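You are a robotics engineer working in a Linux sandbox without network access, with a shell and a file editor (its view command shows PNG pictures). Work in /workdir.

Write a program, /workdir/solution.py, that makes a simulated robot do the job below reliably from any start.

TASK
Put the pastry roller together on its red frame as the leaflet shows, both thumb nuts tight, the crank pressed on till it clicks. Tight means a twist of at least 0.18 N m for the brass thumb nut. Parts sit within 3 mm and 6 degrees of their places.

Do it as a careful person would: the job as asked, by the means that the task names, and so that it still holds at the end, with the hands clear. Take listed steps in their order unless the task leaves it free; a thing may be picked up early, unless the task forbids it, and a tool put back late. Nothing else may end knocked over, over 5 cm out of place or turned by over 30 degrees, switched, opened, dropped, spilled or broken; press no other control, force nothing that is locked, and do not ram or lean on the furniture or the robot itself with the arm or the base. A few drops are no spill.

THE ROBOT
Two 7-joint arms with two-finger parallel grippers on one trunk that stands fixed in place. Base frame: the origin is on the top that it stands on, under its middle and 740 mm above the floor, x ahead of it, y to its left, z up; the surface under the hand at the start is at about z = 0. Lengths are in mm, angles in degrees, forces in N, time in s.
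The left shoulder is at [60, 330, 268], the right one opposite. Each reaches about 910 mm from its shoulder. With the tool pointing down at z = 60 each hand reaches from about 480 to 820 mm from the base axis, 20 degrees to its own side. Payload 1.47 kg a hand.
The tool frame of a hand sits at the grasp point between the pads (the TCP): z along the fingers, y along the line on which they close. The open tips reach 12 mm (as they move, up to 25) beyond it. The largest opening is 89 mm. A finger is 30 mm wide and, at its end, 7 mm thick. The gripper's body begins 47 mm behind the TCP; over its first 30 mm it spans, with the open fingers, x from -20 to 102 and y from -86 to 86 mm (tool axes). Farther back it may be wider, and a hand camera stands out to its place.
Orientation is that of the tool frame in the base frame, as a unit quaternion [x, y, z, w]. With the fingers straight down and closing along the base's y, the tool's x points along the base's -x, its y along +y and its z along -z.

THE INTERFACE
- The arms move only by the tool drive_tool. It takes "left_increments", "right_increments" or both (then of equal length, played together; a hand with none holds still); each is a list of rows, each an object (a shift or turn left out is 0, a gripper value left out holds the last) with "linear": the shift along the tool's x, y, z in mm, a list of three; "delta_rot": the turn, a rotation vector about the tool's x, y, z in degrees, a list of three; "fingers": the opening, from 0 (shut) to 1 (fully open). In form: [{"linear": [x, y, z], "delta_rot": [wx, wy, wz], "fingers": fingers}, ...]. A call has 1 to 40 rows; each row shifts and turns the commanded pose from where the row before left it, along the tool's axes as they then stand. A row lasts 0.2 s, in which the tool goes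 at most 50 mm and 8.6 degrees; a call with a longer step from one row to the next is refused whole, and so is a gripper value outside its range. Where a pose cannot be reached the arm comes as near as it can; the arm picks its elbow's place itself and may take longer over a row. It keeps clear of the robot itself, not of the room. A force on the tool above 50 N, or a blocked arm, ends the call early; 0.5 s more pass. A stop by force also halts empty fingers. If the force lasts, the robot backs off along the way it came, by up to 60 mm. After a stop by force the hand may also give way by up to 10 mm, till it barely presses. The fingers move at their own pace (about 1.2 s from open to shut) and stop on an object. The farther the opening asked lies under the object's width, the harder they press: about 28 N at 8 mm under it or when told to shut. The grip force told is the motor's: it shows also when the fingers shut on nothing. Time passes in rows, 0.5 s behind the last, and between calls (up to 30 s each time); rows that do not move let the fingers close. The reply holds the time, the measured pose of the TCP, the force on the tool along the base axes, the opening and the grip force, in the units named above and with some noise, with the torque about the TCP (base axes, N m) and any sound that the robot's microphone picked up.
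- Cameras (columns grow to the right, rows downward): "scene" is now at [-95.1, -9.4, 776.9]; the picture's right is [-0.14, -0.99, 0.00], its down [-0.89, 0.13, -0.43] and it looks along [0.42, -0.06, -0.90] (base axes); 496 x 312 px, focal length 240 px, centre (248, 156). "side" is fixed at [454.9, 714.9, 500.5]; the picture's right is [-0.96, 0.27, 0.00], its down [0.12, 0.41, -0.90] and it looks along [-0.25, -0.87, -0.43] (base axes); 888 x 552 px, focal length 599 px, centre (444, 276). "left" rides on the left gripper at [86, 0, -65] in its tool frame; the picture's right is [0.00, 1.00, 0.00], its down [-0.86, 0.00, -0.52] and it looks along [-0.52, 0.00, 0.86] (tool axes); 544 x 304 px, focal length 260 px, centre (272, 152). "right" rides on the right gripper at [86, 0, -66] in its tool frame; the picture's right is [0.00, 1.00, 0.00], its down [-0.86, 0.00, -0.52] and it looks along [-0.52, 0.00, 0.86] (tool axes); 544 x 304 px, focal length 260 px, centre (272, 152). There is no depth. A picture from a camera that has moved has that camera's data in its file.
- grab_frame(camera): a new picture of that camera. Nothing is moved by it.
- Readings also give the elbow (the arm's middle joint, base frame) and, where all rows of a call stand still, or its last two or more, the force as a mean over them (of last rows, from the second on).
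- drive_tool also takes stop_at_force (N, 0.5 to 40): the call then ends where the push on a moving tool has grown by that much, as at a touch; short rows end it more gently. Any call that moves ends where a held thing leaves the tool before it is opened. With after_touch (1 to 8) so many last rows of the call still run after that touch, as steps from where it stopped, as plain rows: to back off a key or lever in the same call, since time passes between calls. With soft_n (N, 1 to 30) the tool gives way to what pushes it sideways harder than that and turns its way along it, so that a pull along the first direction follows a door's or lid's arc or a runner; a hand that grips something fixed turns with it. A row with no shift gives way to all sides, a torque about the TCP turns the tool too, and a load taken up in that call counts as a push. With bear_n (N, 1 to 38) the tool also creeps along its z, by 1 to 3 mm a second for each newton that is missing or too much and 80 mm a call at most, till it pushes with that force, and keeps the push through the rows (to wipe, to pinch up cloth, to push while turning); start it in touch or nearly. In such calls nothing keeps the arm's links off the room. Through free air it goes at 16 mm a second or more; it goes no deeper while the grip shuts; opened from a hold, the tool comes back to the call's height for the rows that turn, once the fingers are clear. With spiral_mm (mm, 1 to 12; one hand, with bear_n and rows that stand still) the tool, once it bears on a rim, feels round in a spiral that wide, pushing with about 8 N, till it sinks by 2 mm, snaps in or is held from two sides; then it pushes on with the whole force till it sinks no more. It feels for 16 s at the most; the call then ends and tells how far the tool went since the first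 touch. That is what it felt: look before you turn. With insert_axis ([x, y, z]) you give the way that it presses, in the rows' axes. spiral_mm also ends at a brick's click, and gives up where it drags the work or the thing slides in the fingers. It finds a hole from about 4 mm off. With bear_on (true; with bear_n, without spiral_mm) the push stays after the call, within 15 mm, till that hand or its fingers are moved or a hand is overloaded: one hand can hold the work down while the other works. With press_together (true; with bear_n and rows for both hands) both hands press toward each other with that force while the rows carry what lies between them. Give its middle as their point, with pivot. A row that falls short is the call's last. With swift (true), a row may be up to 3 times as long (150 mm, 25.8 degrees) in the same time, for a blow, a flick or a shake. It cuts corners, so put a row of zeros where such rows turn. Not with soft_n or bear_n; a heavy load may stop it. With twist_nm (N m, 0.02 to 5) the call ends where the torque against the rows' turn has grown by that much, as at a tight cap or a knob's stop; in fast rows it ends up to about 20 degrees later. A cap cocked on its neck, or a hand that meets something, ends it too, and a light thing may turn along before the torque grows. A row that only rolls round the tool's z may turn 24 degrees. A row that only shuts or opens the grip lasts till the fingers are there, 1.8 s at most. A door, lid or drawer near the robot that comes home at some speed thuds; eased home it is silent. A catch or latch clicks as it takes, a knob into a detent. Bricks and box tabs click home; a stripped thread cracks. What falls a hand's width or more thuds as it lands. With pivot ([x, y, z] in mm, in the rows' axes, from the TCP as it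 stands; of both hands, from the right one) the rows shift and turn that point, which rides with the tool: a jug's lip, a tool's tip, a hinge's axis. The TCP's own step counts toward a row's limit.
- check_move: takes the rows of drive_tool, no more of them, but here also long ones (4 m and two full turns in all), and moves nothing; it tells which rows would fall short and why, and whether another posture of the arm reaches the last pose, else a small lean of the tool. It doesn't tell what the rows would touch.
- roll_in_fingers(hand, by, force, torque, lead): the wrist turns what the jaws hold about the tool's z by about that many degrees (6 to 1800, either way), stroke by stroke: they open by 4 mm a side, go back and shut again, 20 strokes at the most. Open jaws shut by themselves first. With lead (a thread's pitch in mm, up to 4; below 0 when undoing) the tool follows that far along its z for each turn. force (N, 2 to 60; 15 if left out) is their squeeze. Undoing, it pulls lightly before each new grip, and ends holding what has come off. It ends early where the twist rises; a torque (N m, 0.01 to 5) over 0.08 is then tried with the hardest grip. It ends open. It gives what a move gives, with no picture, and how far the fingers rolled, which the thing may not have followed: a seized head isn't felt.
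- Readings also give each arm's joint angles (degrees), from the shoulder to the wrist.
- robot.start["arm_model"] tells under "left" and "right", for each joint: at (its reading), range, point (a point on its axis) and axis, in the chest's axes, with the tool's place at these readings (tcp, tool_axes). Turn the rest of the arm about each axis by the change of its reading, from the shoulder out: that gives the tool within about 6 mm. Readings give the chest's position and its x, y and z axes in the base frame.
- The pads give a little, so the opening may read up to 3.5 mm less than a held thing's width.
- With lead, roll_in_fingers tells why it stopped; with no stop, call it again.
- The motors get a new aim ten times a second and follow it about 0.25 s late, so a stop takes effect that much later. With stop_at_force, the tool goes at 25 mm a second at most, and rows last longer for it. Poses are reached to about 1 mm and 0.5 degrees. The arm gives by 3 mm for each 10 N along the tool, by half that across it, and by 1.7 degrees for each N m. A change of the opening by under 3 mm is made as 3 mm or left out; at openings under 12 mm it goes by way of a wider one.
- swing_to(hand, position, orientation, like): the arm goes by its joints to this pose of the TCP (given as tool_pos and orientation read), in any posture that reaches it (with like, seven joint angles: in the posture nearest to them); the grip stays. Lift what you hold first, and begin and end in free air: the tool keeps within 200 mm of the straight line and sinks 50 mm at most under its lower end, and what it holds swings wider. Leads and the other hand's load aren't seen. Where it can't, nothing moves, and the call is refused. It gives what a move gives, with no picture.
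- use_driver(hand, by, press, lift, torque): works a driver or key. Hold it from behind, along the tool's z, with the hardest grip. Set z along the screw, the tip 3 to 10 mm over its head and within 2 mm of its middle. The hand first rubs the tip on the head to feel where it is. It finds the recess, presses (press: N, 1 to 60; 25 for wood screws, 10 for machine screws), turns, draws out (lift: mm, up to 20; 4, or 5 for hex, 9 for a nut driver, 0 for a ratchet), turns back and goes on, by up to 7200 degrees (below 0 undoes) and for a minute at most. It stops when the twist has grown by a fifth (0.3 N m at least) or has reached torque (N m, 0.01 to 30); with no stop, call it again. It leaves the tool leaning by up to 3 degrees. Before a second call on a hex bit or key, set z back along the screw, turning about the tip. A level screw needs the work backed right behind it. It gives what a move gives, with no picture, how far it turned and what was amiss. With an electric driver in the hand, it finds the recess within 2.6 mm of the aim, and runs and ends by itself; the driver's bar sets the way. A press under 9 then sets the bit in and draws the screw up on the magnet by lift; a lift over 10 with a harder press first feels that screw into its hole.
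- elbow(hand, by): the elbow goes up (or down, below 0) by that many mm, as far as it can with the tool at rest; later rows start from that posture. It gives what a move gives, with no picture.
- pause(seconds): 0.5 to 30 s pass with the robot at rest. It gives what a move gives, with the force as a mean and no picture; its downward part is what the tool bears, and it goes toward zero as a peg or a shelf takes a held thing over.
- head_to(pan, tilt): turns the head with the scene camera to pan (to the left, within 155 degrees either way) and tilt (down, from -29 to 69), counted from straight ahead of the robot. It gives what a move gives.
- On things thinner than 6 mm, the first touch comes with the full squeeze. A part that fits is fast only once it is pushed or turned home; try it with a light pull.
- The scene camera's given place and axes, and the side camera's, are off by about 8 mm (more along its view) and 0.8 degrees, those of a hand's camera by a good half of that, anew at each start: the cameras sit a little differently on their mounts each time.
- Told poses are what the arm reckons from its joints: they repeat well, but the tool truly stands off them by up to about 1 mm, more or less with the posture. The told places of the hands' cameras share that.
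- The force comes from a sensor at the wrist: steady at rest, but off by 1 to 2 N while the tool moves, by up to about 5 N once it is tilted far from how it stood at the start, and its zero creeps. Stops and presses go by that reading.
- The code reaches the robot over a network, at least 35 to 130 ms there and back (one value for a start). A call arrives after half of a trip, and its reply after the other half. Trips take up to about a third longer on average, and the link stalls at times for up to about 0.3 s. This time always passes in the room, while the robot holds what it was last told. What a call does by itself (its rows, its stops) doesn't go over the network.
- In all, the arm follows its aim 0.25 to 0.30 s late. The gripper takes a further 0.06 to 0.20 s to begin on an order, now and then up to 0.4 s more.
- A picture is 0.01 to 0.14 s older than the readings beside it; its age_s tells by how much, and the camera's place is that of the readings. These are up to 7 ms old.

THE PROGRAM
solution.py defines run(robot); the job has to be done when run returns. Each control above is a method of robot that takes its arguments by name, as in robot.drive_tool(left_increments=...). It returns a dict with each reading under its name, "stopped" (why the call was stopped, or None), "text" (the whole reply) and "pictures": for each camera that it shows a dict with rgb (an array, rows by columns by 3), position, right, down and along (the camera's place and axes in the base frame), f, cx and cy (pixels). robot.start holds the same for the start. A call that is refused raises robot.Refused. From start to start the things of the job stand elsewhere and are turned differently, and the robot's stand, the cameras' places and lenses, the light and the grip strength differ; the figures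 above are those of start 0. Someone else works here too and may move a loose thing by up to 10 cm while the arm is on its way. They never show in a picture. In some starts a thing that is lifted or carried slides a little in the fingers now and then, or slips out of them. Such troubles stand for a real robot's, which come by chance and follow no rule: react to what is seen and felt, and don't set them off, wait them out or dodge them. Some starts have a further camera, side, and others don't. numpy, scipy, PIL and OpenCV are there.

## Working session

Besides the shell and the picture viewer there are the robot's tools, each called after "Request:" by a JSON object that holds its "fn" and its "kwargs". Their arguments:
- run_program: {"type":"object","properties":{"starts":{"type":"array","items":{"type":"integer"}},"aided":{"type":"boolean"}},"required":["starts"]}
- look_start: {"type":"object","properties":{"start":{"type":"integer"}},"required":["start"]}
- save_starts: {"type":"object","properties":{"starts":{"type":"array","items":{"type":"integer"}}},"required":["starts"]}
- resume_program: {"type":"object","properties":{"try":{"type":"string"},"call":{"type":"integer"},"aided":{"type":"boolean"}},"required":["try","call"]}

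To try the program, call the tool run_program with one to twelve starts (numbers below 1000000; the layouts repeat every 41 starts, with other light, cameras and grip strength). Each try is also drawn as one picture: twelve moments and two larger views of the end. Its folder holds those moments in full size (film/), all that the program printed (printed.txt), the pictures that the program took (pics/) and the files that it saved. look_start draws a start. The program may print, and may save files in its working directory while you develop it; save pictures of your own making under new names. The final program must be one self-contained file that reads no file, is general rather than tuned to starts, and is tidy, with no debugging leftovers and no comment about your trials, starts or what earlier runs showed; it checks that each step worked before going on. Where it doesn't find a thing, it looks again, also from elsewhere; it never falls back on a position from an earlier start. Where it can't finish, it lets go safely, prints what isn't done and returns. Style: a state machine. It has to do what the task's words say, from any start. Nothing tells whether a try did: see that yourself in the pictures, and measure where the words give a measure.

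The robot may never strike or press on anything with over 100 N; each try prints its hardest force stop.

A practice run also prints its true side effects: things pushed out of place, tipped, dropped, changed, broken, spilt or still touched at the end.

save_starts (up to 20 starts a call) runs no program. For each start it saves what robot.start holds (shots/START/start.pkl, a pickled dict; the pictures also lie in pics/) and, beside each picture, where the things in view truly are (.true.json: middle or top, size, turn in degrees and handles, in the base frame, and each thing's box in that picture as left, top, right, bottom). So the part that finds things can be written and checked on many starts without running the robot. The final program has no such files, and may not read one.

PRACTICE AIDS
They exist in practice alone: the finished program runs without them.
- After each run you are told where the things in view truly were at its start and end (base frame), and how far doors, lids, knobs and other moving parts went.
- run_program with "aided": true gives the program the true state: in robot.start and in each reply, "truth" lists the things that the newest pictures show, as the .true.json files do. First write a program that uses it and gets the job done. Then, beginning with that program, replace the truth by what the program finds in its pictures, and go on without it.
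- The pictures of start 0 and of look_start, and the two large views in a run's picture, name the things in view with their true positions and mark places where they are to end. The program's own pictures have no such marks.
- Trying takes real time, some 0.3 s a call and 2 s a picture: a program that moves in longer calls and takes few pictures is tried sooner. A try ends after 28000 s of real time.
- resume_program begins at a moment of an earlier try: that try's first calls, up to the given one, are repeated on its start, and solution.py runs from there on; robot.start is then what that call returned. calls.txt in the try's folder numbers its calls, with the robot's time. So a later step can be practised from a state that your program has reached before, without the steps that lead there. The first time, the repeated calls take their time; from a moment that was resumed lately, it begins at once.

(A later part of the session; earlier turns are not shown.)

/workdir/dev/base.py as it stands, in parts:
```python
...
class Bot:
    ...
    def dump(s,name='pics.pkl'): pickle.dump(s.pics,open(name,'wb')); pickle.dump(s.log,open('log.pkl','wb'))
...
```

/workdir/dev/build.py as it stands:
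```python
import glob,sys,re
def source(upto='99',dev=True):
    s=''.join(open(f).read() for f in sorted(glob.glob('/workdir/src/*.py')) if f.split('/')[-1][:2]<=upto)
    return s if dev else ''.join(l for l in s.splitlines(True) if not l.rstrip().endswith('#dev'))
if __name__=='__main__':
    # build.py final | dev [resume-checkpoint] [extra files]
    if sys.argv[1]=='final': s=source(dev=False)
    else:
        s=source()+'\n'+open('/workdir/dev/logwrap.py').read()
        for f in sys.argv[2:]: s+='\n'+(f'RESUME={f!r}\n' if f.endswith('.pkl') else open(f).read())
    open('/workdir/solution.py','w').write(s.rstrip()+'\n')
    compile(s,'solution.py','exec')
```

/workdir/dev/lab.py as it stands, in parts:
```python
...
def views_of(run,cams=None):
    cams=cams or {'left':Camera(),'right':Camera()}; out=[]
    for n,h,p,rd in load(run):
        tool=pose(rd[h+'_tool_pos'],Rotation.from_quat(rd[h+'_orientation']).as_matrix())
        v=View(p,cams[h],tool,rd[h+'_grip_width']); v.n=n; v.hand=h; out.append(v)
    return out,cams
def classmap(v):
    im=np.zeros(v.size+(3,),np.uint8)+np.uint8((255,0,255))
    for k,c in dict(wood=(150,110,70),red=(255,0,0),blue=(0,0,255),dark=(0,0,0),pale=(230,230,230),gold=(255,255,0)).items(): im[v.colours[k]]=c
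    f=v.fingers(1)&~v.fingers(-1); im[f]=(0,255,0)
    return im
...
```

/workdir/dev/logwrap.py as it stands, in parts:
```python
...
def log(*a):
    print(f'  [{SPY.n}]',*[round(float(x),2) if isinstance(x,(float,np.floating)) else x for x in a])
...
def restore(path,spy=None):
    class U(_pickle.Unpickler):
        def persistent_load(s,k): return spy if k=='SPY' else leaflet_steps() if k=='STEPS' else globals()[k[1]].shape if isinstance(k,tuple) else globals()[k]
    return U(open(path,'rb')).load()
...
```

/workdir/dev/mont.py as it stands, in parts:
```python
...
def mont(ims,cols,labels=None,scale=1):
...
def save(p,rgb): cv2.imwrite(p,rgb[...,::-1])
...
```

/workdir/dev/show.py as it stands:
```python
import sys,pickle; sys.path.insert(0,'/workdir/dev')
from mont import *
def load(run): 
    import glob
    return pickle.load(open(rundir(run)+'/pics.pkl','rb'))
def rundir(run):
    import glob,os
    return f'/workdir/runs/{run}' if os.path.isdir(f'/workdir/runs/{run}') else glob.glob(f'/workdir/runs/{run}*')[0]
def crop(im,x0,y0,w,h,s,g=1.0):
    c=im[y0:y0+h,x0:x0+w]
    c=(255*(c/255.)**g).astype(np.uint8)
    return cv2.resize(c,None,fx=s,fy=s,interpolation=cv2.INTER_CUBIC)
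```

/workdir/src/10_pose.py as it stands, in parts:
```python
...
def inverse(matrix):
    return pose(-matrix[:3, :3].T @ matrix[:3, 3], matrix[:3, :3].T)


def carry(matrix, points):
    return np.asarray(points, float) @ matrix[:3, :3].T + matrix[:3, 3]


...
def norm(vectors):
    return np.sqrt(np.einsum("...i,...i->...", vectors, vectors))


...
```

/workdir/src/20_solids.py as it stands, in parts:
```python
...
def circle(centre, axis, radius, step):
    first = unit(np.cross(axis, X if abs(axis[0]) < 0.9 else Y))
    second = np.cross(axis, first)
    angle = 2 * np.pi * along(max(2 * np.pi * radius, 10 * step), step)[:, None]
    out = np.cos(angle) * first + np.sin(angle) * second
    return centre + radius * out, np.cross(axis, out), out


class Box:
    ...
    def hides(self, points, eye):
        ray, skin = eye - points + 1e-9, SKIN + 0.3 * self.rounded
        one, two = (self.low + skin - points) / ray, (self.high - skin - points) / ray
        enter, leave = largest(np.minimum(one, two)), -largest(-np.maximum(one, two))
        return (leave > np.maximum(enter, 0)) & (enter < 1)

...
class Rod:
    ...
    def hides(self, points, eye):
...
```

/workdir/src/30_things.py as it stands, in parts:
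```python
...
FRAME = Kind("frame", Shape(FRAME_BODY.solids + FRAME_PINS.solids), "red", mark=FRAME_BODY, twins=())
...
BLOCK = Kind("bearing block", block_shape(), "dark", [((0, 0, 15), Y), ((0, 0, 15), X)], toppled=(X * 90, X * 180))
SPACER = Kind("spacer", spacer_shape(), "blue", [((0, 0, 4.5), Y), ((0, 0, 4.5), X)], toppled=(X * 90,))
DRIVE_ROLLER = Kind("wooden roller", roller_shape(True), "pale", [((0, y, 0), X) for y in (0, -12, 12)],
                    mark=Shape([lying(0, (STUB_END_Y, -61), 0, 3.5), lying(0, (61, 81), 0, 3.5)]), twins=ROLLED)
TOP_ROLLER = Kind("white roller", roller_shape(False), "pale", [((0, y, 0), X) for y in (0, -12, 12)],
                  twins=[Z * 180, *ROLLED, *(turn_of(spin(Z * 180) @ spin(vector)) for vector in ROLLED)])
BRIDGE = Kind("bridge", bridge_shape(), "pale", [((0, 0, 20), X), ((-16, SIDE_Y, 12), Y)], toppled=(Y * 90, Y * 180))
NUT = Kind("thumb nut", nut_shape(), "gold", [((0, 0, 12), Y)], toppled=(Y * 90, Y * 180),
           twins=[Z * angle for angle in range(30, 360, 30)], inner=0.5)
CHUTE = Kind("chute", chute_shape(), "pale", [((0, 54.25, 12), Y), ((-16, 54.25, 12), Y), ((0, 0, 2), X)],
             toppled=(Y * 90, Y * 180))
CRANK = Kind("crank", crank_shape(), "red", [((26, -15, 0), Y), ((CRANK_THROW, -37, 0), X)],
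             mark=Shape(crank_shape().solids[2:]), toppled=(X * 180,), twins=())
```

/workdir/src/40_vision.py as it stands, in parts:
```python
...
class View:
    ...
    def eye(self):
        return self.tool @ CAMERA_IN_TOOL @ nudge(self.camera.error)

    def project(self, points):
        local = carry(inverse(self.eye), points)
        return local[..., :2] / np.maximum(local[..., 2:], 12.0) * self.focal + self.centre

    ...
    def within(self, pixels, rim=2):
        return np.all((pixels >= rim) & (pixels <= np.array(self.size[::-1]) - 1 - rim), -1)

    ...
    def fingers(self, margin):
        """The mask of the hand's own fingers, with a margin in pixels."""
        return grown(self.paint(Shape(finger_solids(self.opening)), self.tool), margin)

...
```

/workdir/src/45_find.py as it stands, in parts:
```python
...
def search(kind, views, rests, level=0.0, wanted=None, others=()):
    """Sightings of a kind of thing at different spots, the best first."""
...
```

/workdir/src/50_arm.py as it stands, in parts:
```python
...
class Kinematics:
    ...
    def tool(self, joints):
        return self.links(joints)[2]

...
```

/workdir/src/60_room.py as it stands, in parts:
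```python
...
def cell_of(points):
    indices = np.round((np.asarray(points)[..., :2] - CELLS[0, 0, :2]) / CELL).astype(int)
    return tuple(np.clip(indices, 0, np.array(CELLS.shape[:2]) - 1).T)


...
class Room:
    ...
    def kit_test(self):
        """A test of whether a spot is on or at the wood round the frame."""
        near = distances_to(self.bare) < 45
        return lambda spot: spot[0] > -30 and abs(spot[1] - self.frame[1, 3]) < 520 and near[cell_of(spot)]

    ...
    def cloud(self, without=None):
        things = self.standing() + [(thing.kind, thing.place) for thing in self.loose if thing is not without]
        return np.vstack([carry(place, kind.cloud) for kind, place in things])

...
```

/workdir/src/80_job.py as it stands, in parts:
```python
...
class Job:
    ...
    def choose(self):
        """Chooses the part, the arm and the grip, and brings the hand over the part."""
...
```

View /workdir/pics/a.png

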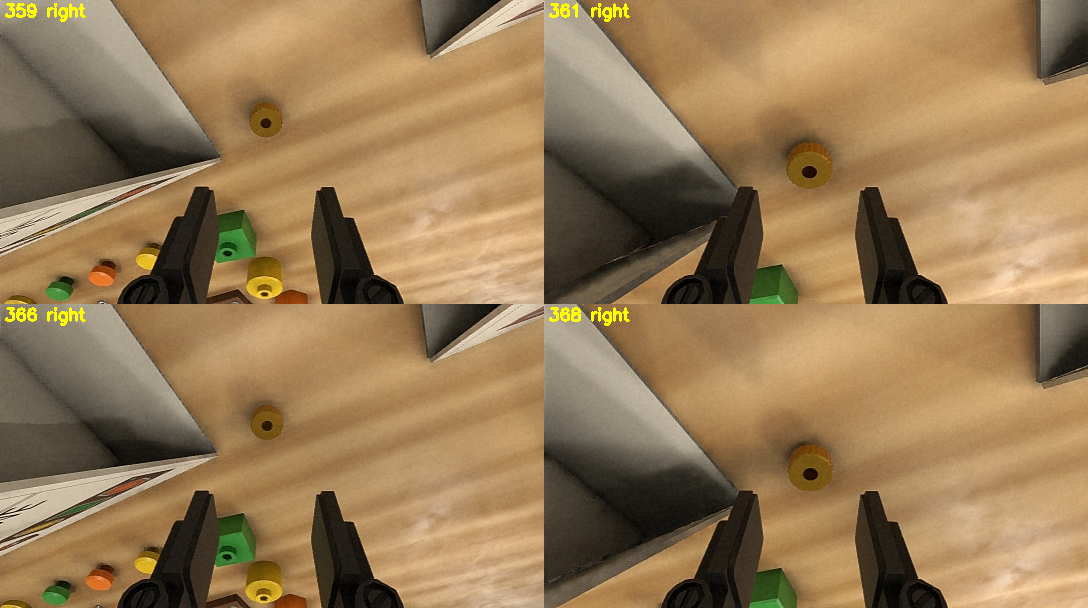

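```bash
cd /workdir; cat dev/truth.py; cat runs/026_start2/printed.txt | tail -5 | cut -c1-300; cat > dev/t_room.py <<'E'
exec(open('/workdir/dev/lab.py').read())
import glob
def mapof(room,T=()):
    im=np.zeros(room.bare.shape+(3,),np.uint8)+60; im[room.bare]=(170,130,80)
    im[cell_of(room.strange)]=(255,255,0); im[cell_of(room.cloud())]=(255,0,0)
    b=room.backdrop; im[cell_of(b[b[:,2]<130])]=(0,0,255)
    im=cv2.resize(im,None,fx=2,fy=2,interpolation=cv2.INTER_NEAREST)
    for t in T:
        if 'leaflet' in t['name'] or 'sheet' in t['name']:
            c=np.array(t.get('centre',t.get('top'))); print(t['name'],c,t['size'],t['yaw'])
            i,j=cell_of(c); cv2.circle(im,(2*int(j),2*int(i)),4,(0,255,0),-1)
    return im[::-1,::-1].copy()
if __name__=='__main__':
    ims=[];lab=[]
    for d in sorted(glob.glob(f'/workdir/runs/{sys.argv[1]}_*')):
        f=sorted(glob.glob(d+'/cp/*choose.pkl'))
        if not f: continue
        job=restore(f[0]); T={t['name']:t for s in load(d.split('/')[-1])[:14] for t in s[3].get('truth') or []}
        print(d,job.room.frame[:2,3]); ims.append(mapof(job.room,T.values())); lab.append(d[-7:])
    save('/workdir/pics/a.png',mont(ims,3,lab,1.0))
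E
python3 dev/t_room.py 026
```

```text
import json,glob,pickle,os
def things(s):
    out={}
    for f in glob.glob(f'/workdir/shots/{s}/pics/*.true.json'):
        for t in json.load(open(f))['things']:
            out[(t['name'],tuple(t['centre']))]=t
    return sorted(out.values(),key=lambda t:t['name'])
def start(s): return pickle.load(open(f'/workdir/shots/{s}/start.pkl','rb'))
if __name__=='__main__':
    for s in range(40):
        d=start(s)
        print(s,'side' in d['pictures'],d['left_tool_pos'],d['right_tool_pos'],d.get('head pan, tilt'), d['pictures']['left']['f'],d['pictures']['scene']['f'])
        print('   ',' '.join(f"{t['name'].split()[-1][:4]}({t['centre'][0]:.0f},{t['centre'][1]:.0f},{t['centre'][2]:.0f}|{t['yaw']:.0f},{t['tilt']})" for t in things(s)))
[528] t=1072 == withdraw (crank)
  [529] travel right [ 300. -700.  330.] 211
clock 1075.9 real 1303 cpu 28

/workdir/runs/026_start1 [340.19  -9.77]
pastry roller leaflet [607. -11. 133.] [420.0, 193.0, 265.0] -91.0
/workdir/runs/026_start2 [ 340.45 -260.37]
pastry roller leaflet [ 622. -263.  133.] [420.0, 193.0, 265.0] -91.0
/workdir/runs/026_start3 [ 307.17 -367.19]
pastry roller leaflet [ 613. -404.  133.] [420.0, 193.0, 265.0] -90.0
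/workdir/runs/026_start4 [340.09 -59.94]
pastry roller leaflet [623. -39. 133.] [420.0, 193.0, 265.0] -91.0
/workdir/runs/026_start5 [ 339.28 -110.21]
pastry roller leaflet [ 618. -161.  133.] [420.0, 193.0, 265.0] -89.0
/workdir/runs/026_start6 [339.93 -59.92]
pastry roller leaflet [622. -71. 133.] [420.0, 193.0, 265.0] -89.0
/workdir/runs/026_start7 [339.91 -60.19]
pastry roller leaflet [624. -74. 133.] [420.0, 193.0, 265.0] -91.0
/workdir/runs/026_start8 [340.   -10.14]
pastry roller leaflet [604.  -8. 133.] [420.0, 193.0, 265.0] -91.0
```

View /workdir/pics/a.png

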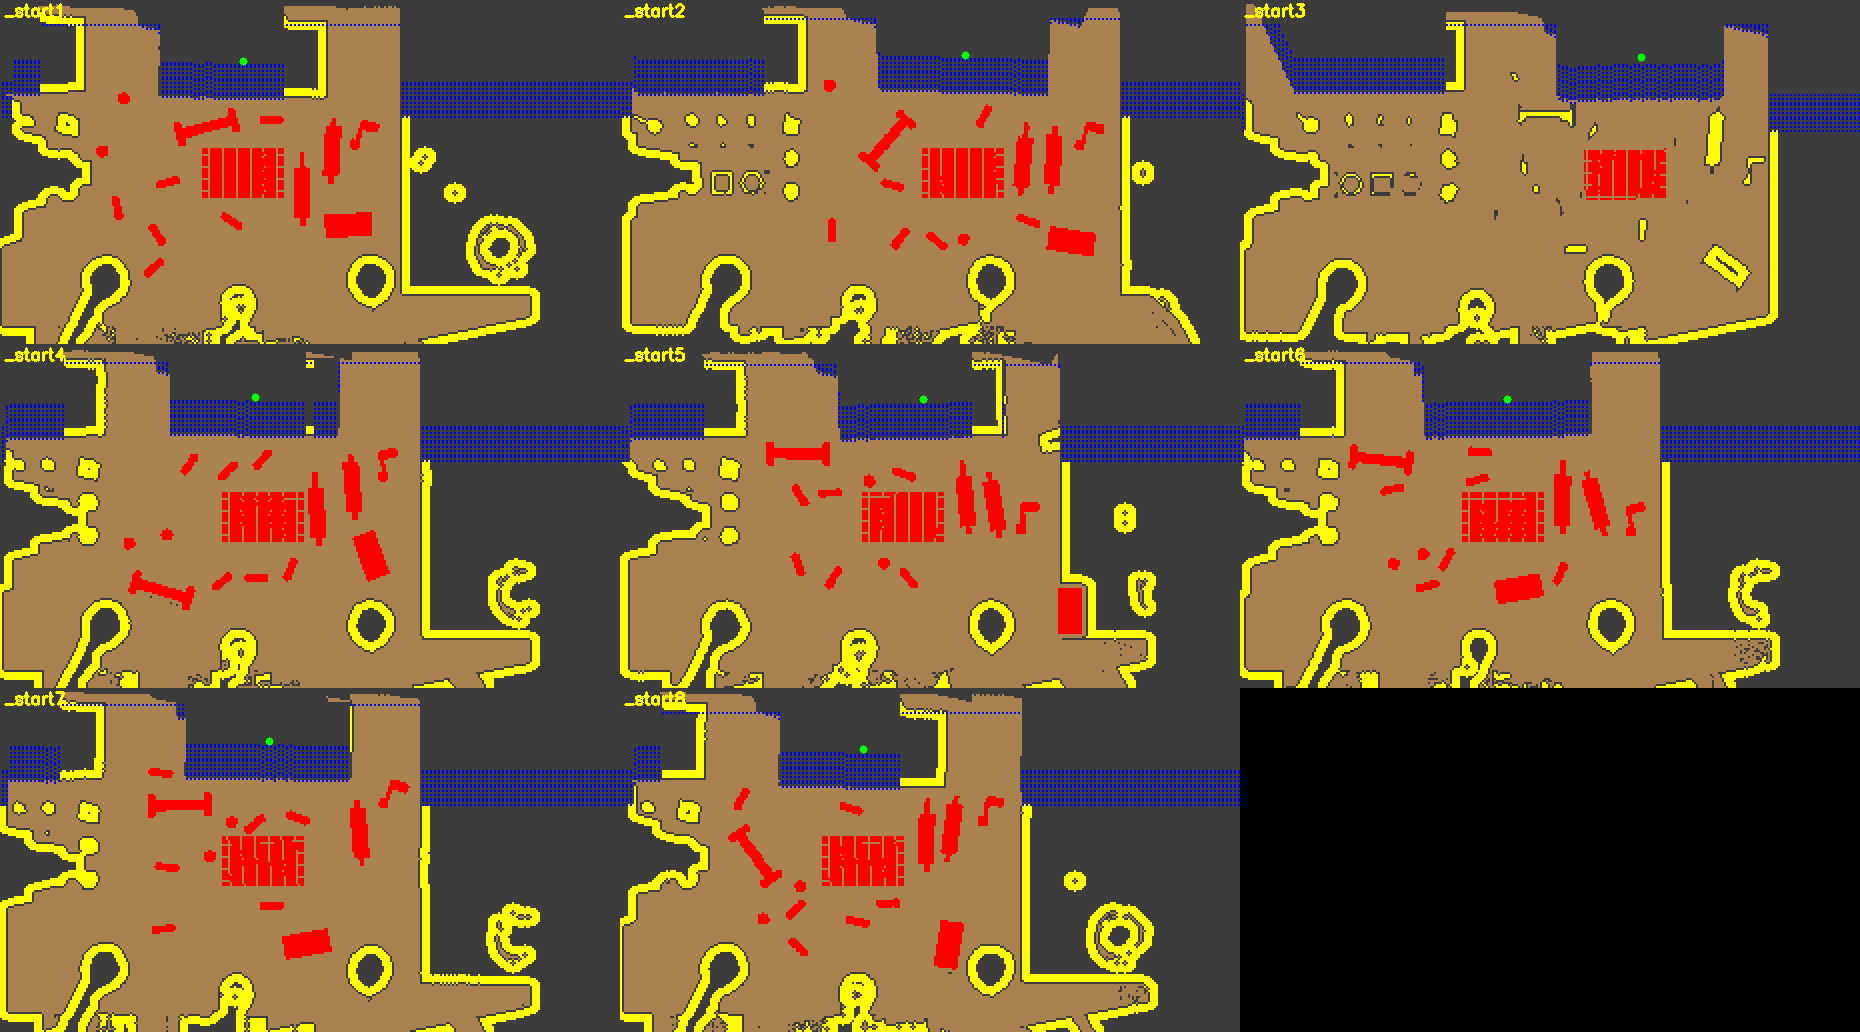

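```bash
cd /workdir; grep -l "left the tool" runs/*/out.txt | tr '\n' ' '; echo; python3 - <<'E'
import pickle,numpy as np,glob
np.set_printoptions(precision=0,suppress=True,linewidth=200)
for d in sorted(glob.glob('/workdir/runs/0[12]*')):
    try: L=pickle.load(open(d+'/log.pkl','rb'))
    except Exception: continue
    for i,(n,name,kw,rd,t) in enumerate(L):
        if 'left the tool' in (rd.get('stopped') or ''):
            h='left' if '(left' in rd['stopped'] else 'right'
            prev=[r for _,nm,_,r,_ in L[:i] if h+'_grip_width' in r][-1]
            print(d[-11:],n,np.array(rd[h+'_tool_pos']),'w',prev[h+'_grip_width'],'thud' in rd['text'])
E
grep -h "slid" runs/026*/out.txt | awk '{print}' | python3 -c "
import sys,re
for l in sys.stdin:
    v=[float(x) for x in re.findall(r'-?\d+\.\d*',l)]
    if max(map(abs,v[1:]))>3: print(l.strip())
"
```

```text
runs/020_start5/out.txt runs/026_start1/out.txt runs/026_start3/out.txt runs/026_start5/out.txt runs/026_start8/out.txt 
/020_start5 283 [ 365. -335.   90.] w 35.1 False
/026_start1 413 [381. 179. 177.] w 25.9 True
/026_start1 489 [ 191. -220.   82.] w 4.1 False
/026_start3 105 [ 218. -628.   95.] w 14.8 False
/026_start5 90 [378. 147.  94.] w 14.0 False
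/026_start8 463 [ 266. -230.  167.] w 4.0 True
[489]   slid 0.44 [-7.21  0.    4.15] [-0.01 -3.54 -0.02]
[493]   slid 0.42 [-8.61  0.    5.88] [ 0.   -2.14 -0.  ]
```

```bash
cd /workdir; cat dev/t_grips.py; cat dev/x.py | head -40; python3 - <<'E'
import pickle
P=pickle.load(open('/workdir/runs/026_start5/pics.pkl','rb'))
for t in P[-1][3]['truth']: print(t)
E
```

```text
exec(open('/workdir/dev/lab.py').read())
for kind in (BLOCK,SPACER,DRIVE_ROLLER,BRIDGE,NUT,CHUTE,CRANK):
    for r in range(len(kind.rests)):
        t=time.time(); gs=slanting_grips(kind,r); rows={}
        for g in gs:
            T=kind.rests[r]@g.tool
            rows.setdefault((round(g.width),round(np.degrees(np.arccos(-T[2,2])))),set()).add(round(float(g.flaw),1))
        print(kind.name,r,len(kind.skin),len(gs),round(time.time()-t,1),'s',' '.join(f'{k}:{sorted(v)[:2]}' for k,v in sorted(rows.items())))
def EXPERIMENT(job,name):
    arm=job.arm
    def tr():
        t=[(x['name'][:6],x['centre'],x['yaw'],x['tilt']) for x in (SPY.grab_frame(camera=arm.hand).get('truth') or []) if 'crank' in x['name'] or 'wooden' in x['name']]
        print('   truth',t)
    def rep(s): log(s,job.shortfall(),arm.force,arm.torque,arm.opening,turn_of(arm.tool@inverse(job.goal(0))),arm.stopped); tr()
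    job.sink(-1.5); rep('sink')
    axis=(-job.step.back @ (inverse(job.target) @ arm.aim)[:3, :3]).tolist()
    for f in (10,16,22,28):
        arm.drive(rest=10,bear_n=f,insert_axis=axis); rep(f)
        if 'click' in arm.text: break
    job.let_go(); tr()
    arm.go(arm.aim@shift(z=-50),stride=10); tr()
    SPY.pause(seconds=5); tr()
{'name': 'bearing block', 'centre': [340.0, -180.0, 70.0], 'size': [15.0, 55.0, 30.0], 'yaw': 90.0, 'tilt': 0, 'foot_top_z': [55.0, 85.0]}
{'name': 'bearing block', 'centre': [340.0, -40.0, 109.0], 'size': [15.0, 55.0, 30.0], 'yaw': -91.0, 'tilt': 0, 'foot_top_z': [94.0, 124.0]}
{'name': 'roller spacer', 'centre': [340.0, -40.0, 90.0], 'size': [15.0, 55.0, 9.0], 'yaw': 90.0, 'tilt': 0, 'foot_top_z': [85.0, 94.0]}
{'name': 'bearing block', 'centre': [340.0, -40.0, 70.0], 'size': [15.0, 55.0, 30.0], 'yaw': 90.0, 'tilt': 0, 'foot_top_z': [55.0, 85.0]}
{'name': 'bearing block', 'centre': [407.0, 152.0, 7.0], 'size': [15.0, 55.0, 30.0], 'yaw': -113.0, 'tilt': 90, 'foot_top_z': [0.0, 15.0]}
{'name': 'roller spacer', 'centre': [340.0, -180.0, 90.0], 'size': [15.0, 55.0, 9.0], 'yaw': -89.0, 'tilt': 0, 'foot_top_z': [85.0, 94.0]}
{'name': 'wooden drive roller', 'centre': [340.0, -119.0, 80.0], 'size': [35.0, 35.0, 181.0], 'yaw': -180.0, 'tilt': 90, 'foot_top_z': [62.0, 97.0]}
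{'name': 'white top roller', 'centre': [354.0, -338.0, 18.0], 'size': [35.0, 35.0, 162.0], 'yaw': -81.0, 'tilt': 90, 'foot_top_z': [0.0, 35.0]}
{'name': 'roller bridge', 'centre': [484.0, 151.0, 12.0], 'size': [155.0, 55.0, 24.0], 'yaw': -91.0, 'tilt': 0, 'foot_top_z': [0.0, 24.0]}
{'name': 'feed chute', 'centre': [518.0, -500.0, 9.0], 'size': [112.0, 54.0, 18.0], 'yaw': -75.0, 'tilt': 0, 'foot_top_z': [0.0, 18.0]}
{'name': 'brass thumb nut', 'centre': [416.0, -27.0, 9.0], 'size': [26.0, 26.0, 18.0], 'yaw': -163.0, 'tilt': 0, 'foot_top_z': [0.0, 18.0]}
{'name': 'brass thumb nut', 'centre': [210.0, -61.0, 9.0], 'size': [26.0, 26.0, 18.0], 'yaw': 155.0, 'tilt': 0, 'foot_top_z': [0.0, 18.0]}
{'name': 'roller crank', 'centre': [323.0, -423.0, 10.0], 'size': [72.0, 20.0, 56.0], 'yaw': 3.0, 'tilt': 90, 'foot_top_z': [0.0, 20.0]}
{'name': 'green stamp shell', 'centre': [440.0, 320.0, 17.0], 'size': [43.0, 43.0, 34.0], 'yaw': -100.0, 'tilt': 0, 'foot_top_z': [0.0, 34.0]}
{'name': 'yellow stamp shell', 'centre': [360.0, 320.0, 17.0], 'size': [42.0, 42.0, 34.0], 'yaw': -90.0, 'tilt': 0, 'foot_top_z': [0.0, 34.0]}
{'name': 'orange stamp shell', 'centre': [280.0, 320.0, 17.0], 'size': [50.0, 43.0, 34.0], 'yaw': -82.0, 'tilt': 0, 'foot_top_z': [0.0, 34.0]}
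```

```bash
cd /workdir; cat dev/t_find.py | head -50; for d in runs/01[6-9]* runs/020*; do python3 - $d <<'E'
import pickle,sys,os
d=sys.argv[1]
P=pickle.load(open(d+'/pics.pkl','rb')); print(d[5:],len(P),bool(P[0][3].get('truth')),os.path.isdir(d+'/cp'),end=' | ')
E
done
```

```text
exec(open('/workdir/dev/lab.py').read())
import re
NAMES={'bearing block':BLOCK,'roller spacer':SPACER,'wooden drive roller':DRIVE_ROLLER,'white top roller':TOP_ROLLER,'roller bridge':BRIDGE,'brass thumb nut':NUT,'feed chute':CHUTE,'roller crank':CRANK}
def prep(run):
    V,c=views_of(run); [v.tones for v in V]
    F=search(FRAME,V[:6],FRAME.rests)[0]
    s=calibrate(F.place,showing(V,FRAME.shape,F.place))
    return V,c,s
if __name__=='__main__':
  for s in (5,7,10,13,18,30,2,22,27,3):
    V,c,F=prep(f'016_start{s}/' [:-1] if s>9 else f'016_start{s}/../016_start{s}')
    T=[t for t in things(s) if t['name'] in NAMES]; t0=time.time(); line=''
    for name,k in NAMES.items():
        S=search(k,V,k.rests[:1],others=[(FRAME.shape,F.place)])
        tr=[np.array(t['centre']) for t in T if t['name']==name]
        good=[min(S,key=lambda x:norm(x.spot-p)) if S else None for p in tr]
        line+=f' {name.split()[-1][:3]}:'+','.join(f'{g.merit:.2f}/{norm((g.spot-p)[:2]):.0f}' if g and norm(g.spot-p)<15 else 'MISS' for g,p in zip(good,tr))
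        bad=[x for x in S if all(norm(x.spot-p)>15 for p in tr) and x.merit>0.3]
        if bad: line+=f'[!{bad[0].merit:.2f}@{bad[0].spot[0]:.0f},{bad[0].spot[1]:.0f}]'
    print(s,F.place[:2,3],'%.0fs'%(time.time()-t0),line)
016_start10 12 False False | 016_start13 12 False False | 016_start18 12 False False | 016_start2 9 False False | 016_start22 9 False False | 016_start27 9 False False | 016_start3 7 False False | 016_start30 12 False False | 016_start5 12 False False | 016_start7 12 False False | 017_start0 61 True True | 017_start1 16 True True | 017_start2 58 True True | 018_start2 2 False False | 019_start0 25 True True | 019_start1 59 True True | 019_start2 42 True True | 019_start3 9 True True | 020_start0 86 True True | 020_start2 91 True True | 020_start4 26 True True | 020_start5 64 True True | 
```

```bash
cd /workdir; cat > dev/bench.py <<'E'
# per-view detection bench: bench.py KINDS(comma of first letters) [every] [runs glob]
exec(open('/workdir/dev/lab.py').read())
import glob,os,multiprocessing
NAMES={'bearing block':BLOCK,'roller spacer':SPACER,'wooden drive roller':DRIVE_ROLLER,'white top roller':TOP_ROLLER,'roller bridge':BRIDGE,'brass thumb nut':NUT,'feed chute':CHUTE,'roller crank':CRANK}
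def cases(run):
    cps=sorted(glob.glob(f'/workdir/runs/{run}/cp/*.pkl')); cps=[c for c in cps if 'survey' not in c and 'calibrate' not in c]
    if not cps: return
    job=restore(cps[-1]); cams={h:a.camera for h,a in job.arms.items()}
    if not all(c.calibrated for c in cams.values()): return
    V,_=views_of(run,cams); P=load(run); seen=set()
    for v,p in zip(V,P):
        T=p[3].get('truth') or []
        n=sum(t['name'] in NAMES and t['centre'][2]>50 and abs(t['centre'][0]-job.room.frame[0,3])<70 and abs(t['centre'][1]-job.room.frame[1,3])<130 for t in T)
        v.truth=T; v.room=job.room
        v.others=[(FRAME.shape,job.room.frame)]+[(k.shape,pl) for k,pl in job.room.built if any(norm(np.array(t['centre'])-carry(pl,k.shape.middle))<12 for t in T)]
        v.run=run
        if v.tool[2,3]>125 and not (v.opening>2 and p[3][v.hand+'_grip_force']>5): yield v
def one(run):
    out=[]
    for i,v in enumerate(cases(run)):
        if i%EVERY: continue
        for name,k in NAMES.items():
            if name.split()[0][:3] not in KINDS and name.split()[-1][:3] not in KINDS: continue
            tr=[t for t in v.truth if t['name']==name]
            t0=time.time(); S=search(k,[v],k.rests if ALL else k.rests[:1],wanted=v.room.kit_test(),others=v.others); dt=time.time()-t0
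            for t in tr:
                c=np.array(t['centre']); 
                if c[2]>30: continue
                r=np.ptp(k.shape.hull,axis=0).max()/2; ring=c+r*np.array([[1,0,0],[-1,0,0],[0,1,0],[0,-1,0],[0,0,0]]); px=v.project(ring)
                if not v.within(px,3).all() or v.fingers(2)[tuple(px.round().astype(int).T[::-1])].any() or norm(c-v.eye[:3,3])>480: continue
                if any(o.hides(carry(inverse(at),ring),carry(inverse(at),v.eye[:3,3])).sum()>1 for o,at in v.others): continue
                g=min(S,key=lambda x:norm(x.spot-c)) if S else None
                out.append((k.name,run,v.n,'T',g.merit if g and norm(g.spot-c)<7 else 0,c,dt))
            for x in S:
                if all(norm(x.spot-np.array(t['centre']))>=7 for t in tr) and x.merit>0.3: out.append((k.name,run,v.n,'F',x.merit,x.spot,dt))
    return out
if __name__=='__main__':
    KINDS=sys.argv[1].split(','); EVERY=int(sys.argv[2]); ALL=len(sys.argv)>4
    runs=[d.split('/')[-1] for g in sys.argv[3].split(',') for d in sorted(glob.glob(f'/workdir/runs/{g}*'))]
    with multiprocessing.Pool(2) as pool: R=sum(pool.map(one,runs,1),[])
    pickle.dump(R,open('/workdir/pics/bench.pkl','wb'))
    for k in dict.fromkeys(r[0] for r in R):
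        m=np.array([r[4] for r in R if r[0]==k and r[3]=='T']); f=sorted([r for r in R if r[0]==k and r[3]=='F'],key=lambda r:-r[4])
        print(k,len(m),'hit %.2f'%(m>0.33).mean(),'pct',np.percentile(m,[5,15,30,50,80]),'false',len(f),' '.join(f'{r[1][1:3]}s{r[1].split("start")[1]}:{r[2]}={r[4]:.2f}' for r in f[:7]),'t %.2f'%np.mean([r[6] for r in R if r[0]==k]))
E
export OMP_NUM_THREADS=1 OPENBLAS_NUM_THREADS=1; time python3 dev/bench.py blo,spa,woo,whi,bri,nut,chu,cra 2 026,020,019
```

```text
bearing block 221 hit 0.85 pct [0.   0.   0.77 0.9  0.93] false 101 26s4:165=0.75 26s6:171=0.74 20s5:6=0.70 26s5:6=0.70 26s6:26=0.69 26s8:76=0.67 26s5:38=0.66 t 0.09
spacer 111 hit 0.99 pct [0.62 0.74 0.84 0.92 0.94] false 1 26s8:26=0.63 t 0.04
thumb nut 138 hit 0.93 pct [0.   0.63 0.75 0.82 0.86] false 13 26s1:18=0.52 26s4:138=0.47 26s5:140=0.46 26s8:339=0.46 26s8:339=0.43 19s0:17=0.41 26s7:148=0.40 t 0.04
chute 42 hit 0.95 pct [0.65 0.68 0.77 0.84 0.91] false 120 20s0:168=0.80 26s4:45=0.79 26s8:45=0.78 26s8:392=0.78 26s1:44=0.77 19s1:37=0.77 26s6:46=0.75 t 0.06
crank 31 hit 0.84 pct [0.   0.18 0.48 0.71 0.85] false 79 26s1:370=0.69 20s0:18=0.64 20s0:6=0.64 26s6:219=0.64 19s0:17=0.60 26s6:112=0.59 26s5:18=0.59 t 0.10
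white roller 29 hit 1.00 pct [0.63 0.71 0.73 0.81 0.85] false 119 26s1:44=0.74 19s1:37=0.74 20s4:45=0.74 26s5:106=0.72 20s5:241=0.71 26s6:351=0.69 19s2:150=0.69 t 0.06
bridge 30 hit 0.70 pct [0.   0.   0.51 0.83 0.87] false 68 26s4:340=0.56 26s2:38=0.54 26s4:45=0.54 20s0:319=0.54 20s2:38=0.53 19s2:32=0.52 19s1:17=0.52 t 0.08
wooden roller 27 hit 0.11 pct [0. 0. 0. 0. 0.] false 14 26s4:105=0.47 26s6:112=0.46 26s2:106=0.44 26s5:140=0.43 19s2:95=0.40 19s2:95=0.40 26s1:103=0.37 t 0.06
real	0m39.073s
user	1m15.161s
sys	0m1.427s
```

```bash
cd /workdir; cat > dev/bshow.py <<'E'
# bshow.py kindname F|T count
exec(open('/workdir/dev/bench.py').read().split("def one(")[0])
R=pickle.load(open('/workdir/pics/bench.pkl','rb')); ims=[];lab=[]; cache={}
for spec in sys.argv[1:]:
    name,typ,cnt=spec.split(':')
    rs=sorted([r for r in R if name in r[0] and r[3]==typ],key=lambda r:-r[4] if typ=='F' else r[4])
    rs=[r for r in rs if typ=='F' or r[4]<0.4]; keep=[]
    for r in rs:
        if all(r[1]!=q[1] or norm(r[5]-q[5])>20 for q in keep): keep.append(r)
    for r in keep[:int(cnt)]:
        if r[1] not in cache: cache[r[1]]={v.n:v for v in cases(r[1])}
        v=cache[r[1]][r[2]]; x,y=v.project(r[5][None])[0].astype(int); d=int(np.clip(100*v.focal/norm(v.eye[:3,3]-r[5]),30,120))
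        x=np.clip(x,0,543);y=np.clip(y,0,303)
        f=lambda im: cv2.resize(np.pad(im,((d,d),(d,d),(0,0)))[y:y+2*d,x:x+2*d],(200,200),interpolation=cv2.INTER_CUBIC)
        near=min(v.truth,key=lambda t:norm(np.array(t['centre'])-r[5])) if v.truth else None
        ims.append(f(v.rgb)); lab.append(f'{r[0][:5]} {typ} {r[4]:.2f} {r[1][1:3]}s{r[1].split("start")[1]}:{r[2]}')
        if typ=='T': ims.append(f(classmap(v))); lab.append('')
        else: print(lab[-1],r[5].round(),near and (near['name'],near['centre']))
save('/workdir/pics/a.png',mont(ims,8,lab,1.0))
E
python3 dev/bshow.py block:F:8 chute:F:8 white:F:4 crank:F:4 block:T:4 bridge:T:4 crank:T:2 nut:T:2
```

```text
beari F 0.75 26s4:165 [194. -25.  15.] ('bearing block', [172.0, -44.0, 15.0])
beari F 0.74 26s6:171 [129. 141.  15.] ('bearing block', [153.0, 130.0, 15.0])
beari F 0.70 20s5:6 [ 161. -116.   15.] ('bearing block', [173.0, -123.0, 15.0])
beari F 0.70 26s5:6 [ 162. -116.   15.] ('bearing block', [173.0, -123.0, 15.0])
beari F 0.69 26s6:26 [211.  83.  15.] ('bearing block', [219.0, 80.0, 15.0])
beari F 0.67 26s8:76 [103. 156.  15.] ('bearing block', [109.0, 149.0, 15.0])
beari F 0.66 26s5:38 [371. 153.  15.] ('bearing block', [380.0, 147.0, 15.0])
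beari F 0.65 26s2:38 [154. -98.  15.] ('bearing block', [160.0, -102.0, 15.0])
chute F 0.80 20s0:168 [ 168. -476.    9.] ('feed chute', [161.0, -287.0, 9.0])
chute F 0.79 26s4:45 [550. 384.   9.] ('stamp spring', [390.0, 540.0, 11.0])
chute F 0.78 26s8:45 [ 131. -227.    9.] ('feed chute', [116.0, -226.0, 9.0])
chute F 0.78 26s8:392 [556. 431.   9.] ('brass thumb nut', [179.0, 238.0, 9.0])
chute F 0.77 26s1:44 [ 336. -422.    9.] ('roller crank', [417.0, -314.0, 10.0])
chute F 0.77 19s1:37 [ 334. -420.    9.] ('roller crank', [417.0, -314.0, 10.0])
chute F 0.75 26s6:46 [ 147. -108.    9.] ('feed chute', [146.0, -99.0, 9.0])
chute F 0.75 26s5:140 [ 246. -527.    9.] ('roller crank', [323.0, -423.0, 10.0])
white F 0.74 26s1:44 [ 331. -400.   18.] ('roller crank', [417.0, -314.0, 10.0])
white F 0.74 19s1:37 [ 329. -397.   18.] ('roller crank', [417.0, -314.0, 10.0])
white F 0.74 20s4:45 [539. 381.  18.] ('stamp spring', [390.0, 540.0, 11.0])
white F 0.72 26s5:106 [ 168. -505.   18.] ('roller crank', [323.0, -423.0, 10.0])
crank F 0.69 26s1:370 [326.  59.  10.] ('bearing block', [341.0, 60.0, 70.0])
crank F 0.64 20s0:18 [ 736. -275.   10.] ('pastry roller leaflet', [568.0, -67.0, 133.0])
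crank F 0.64 20s0:6 [ 252. -152.   10.] ('wooden drive roller', [320.0, -207.0, 18.0])
crank F 0.64 26s6:219 [ 376. -398.   10.] ('roller crank', [319.0, -392.0, 10.0])
```

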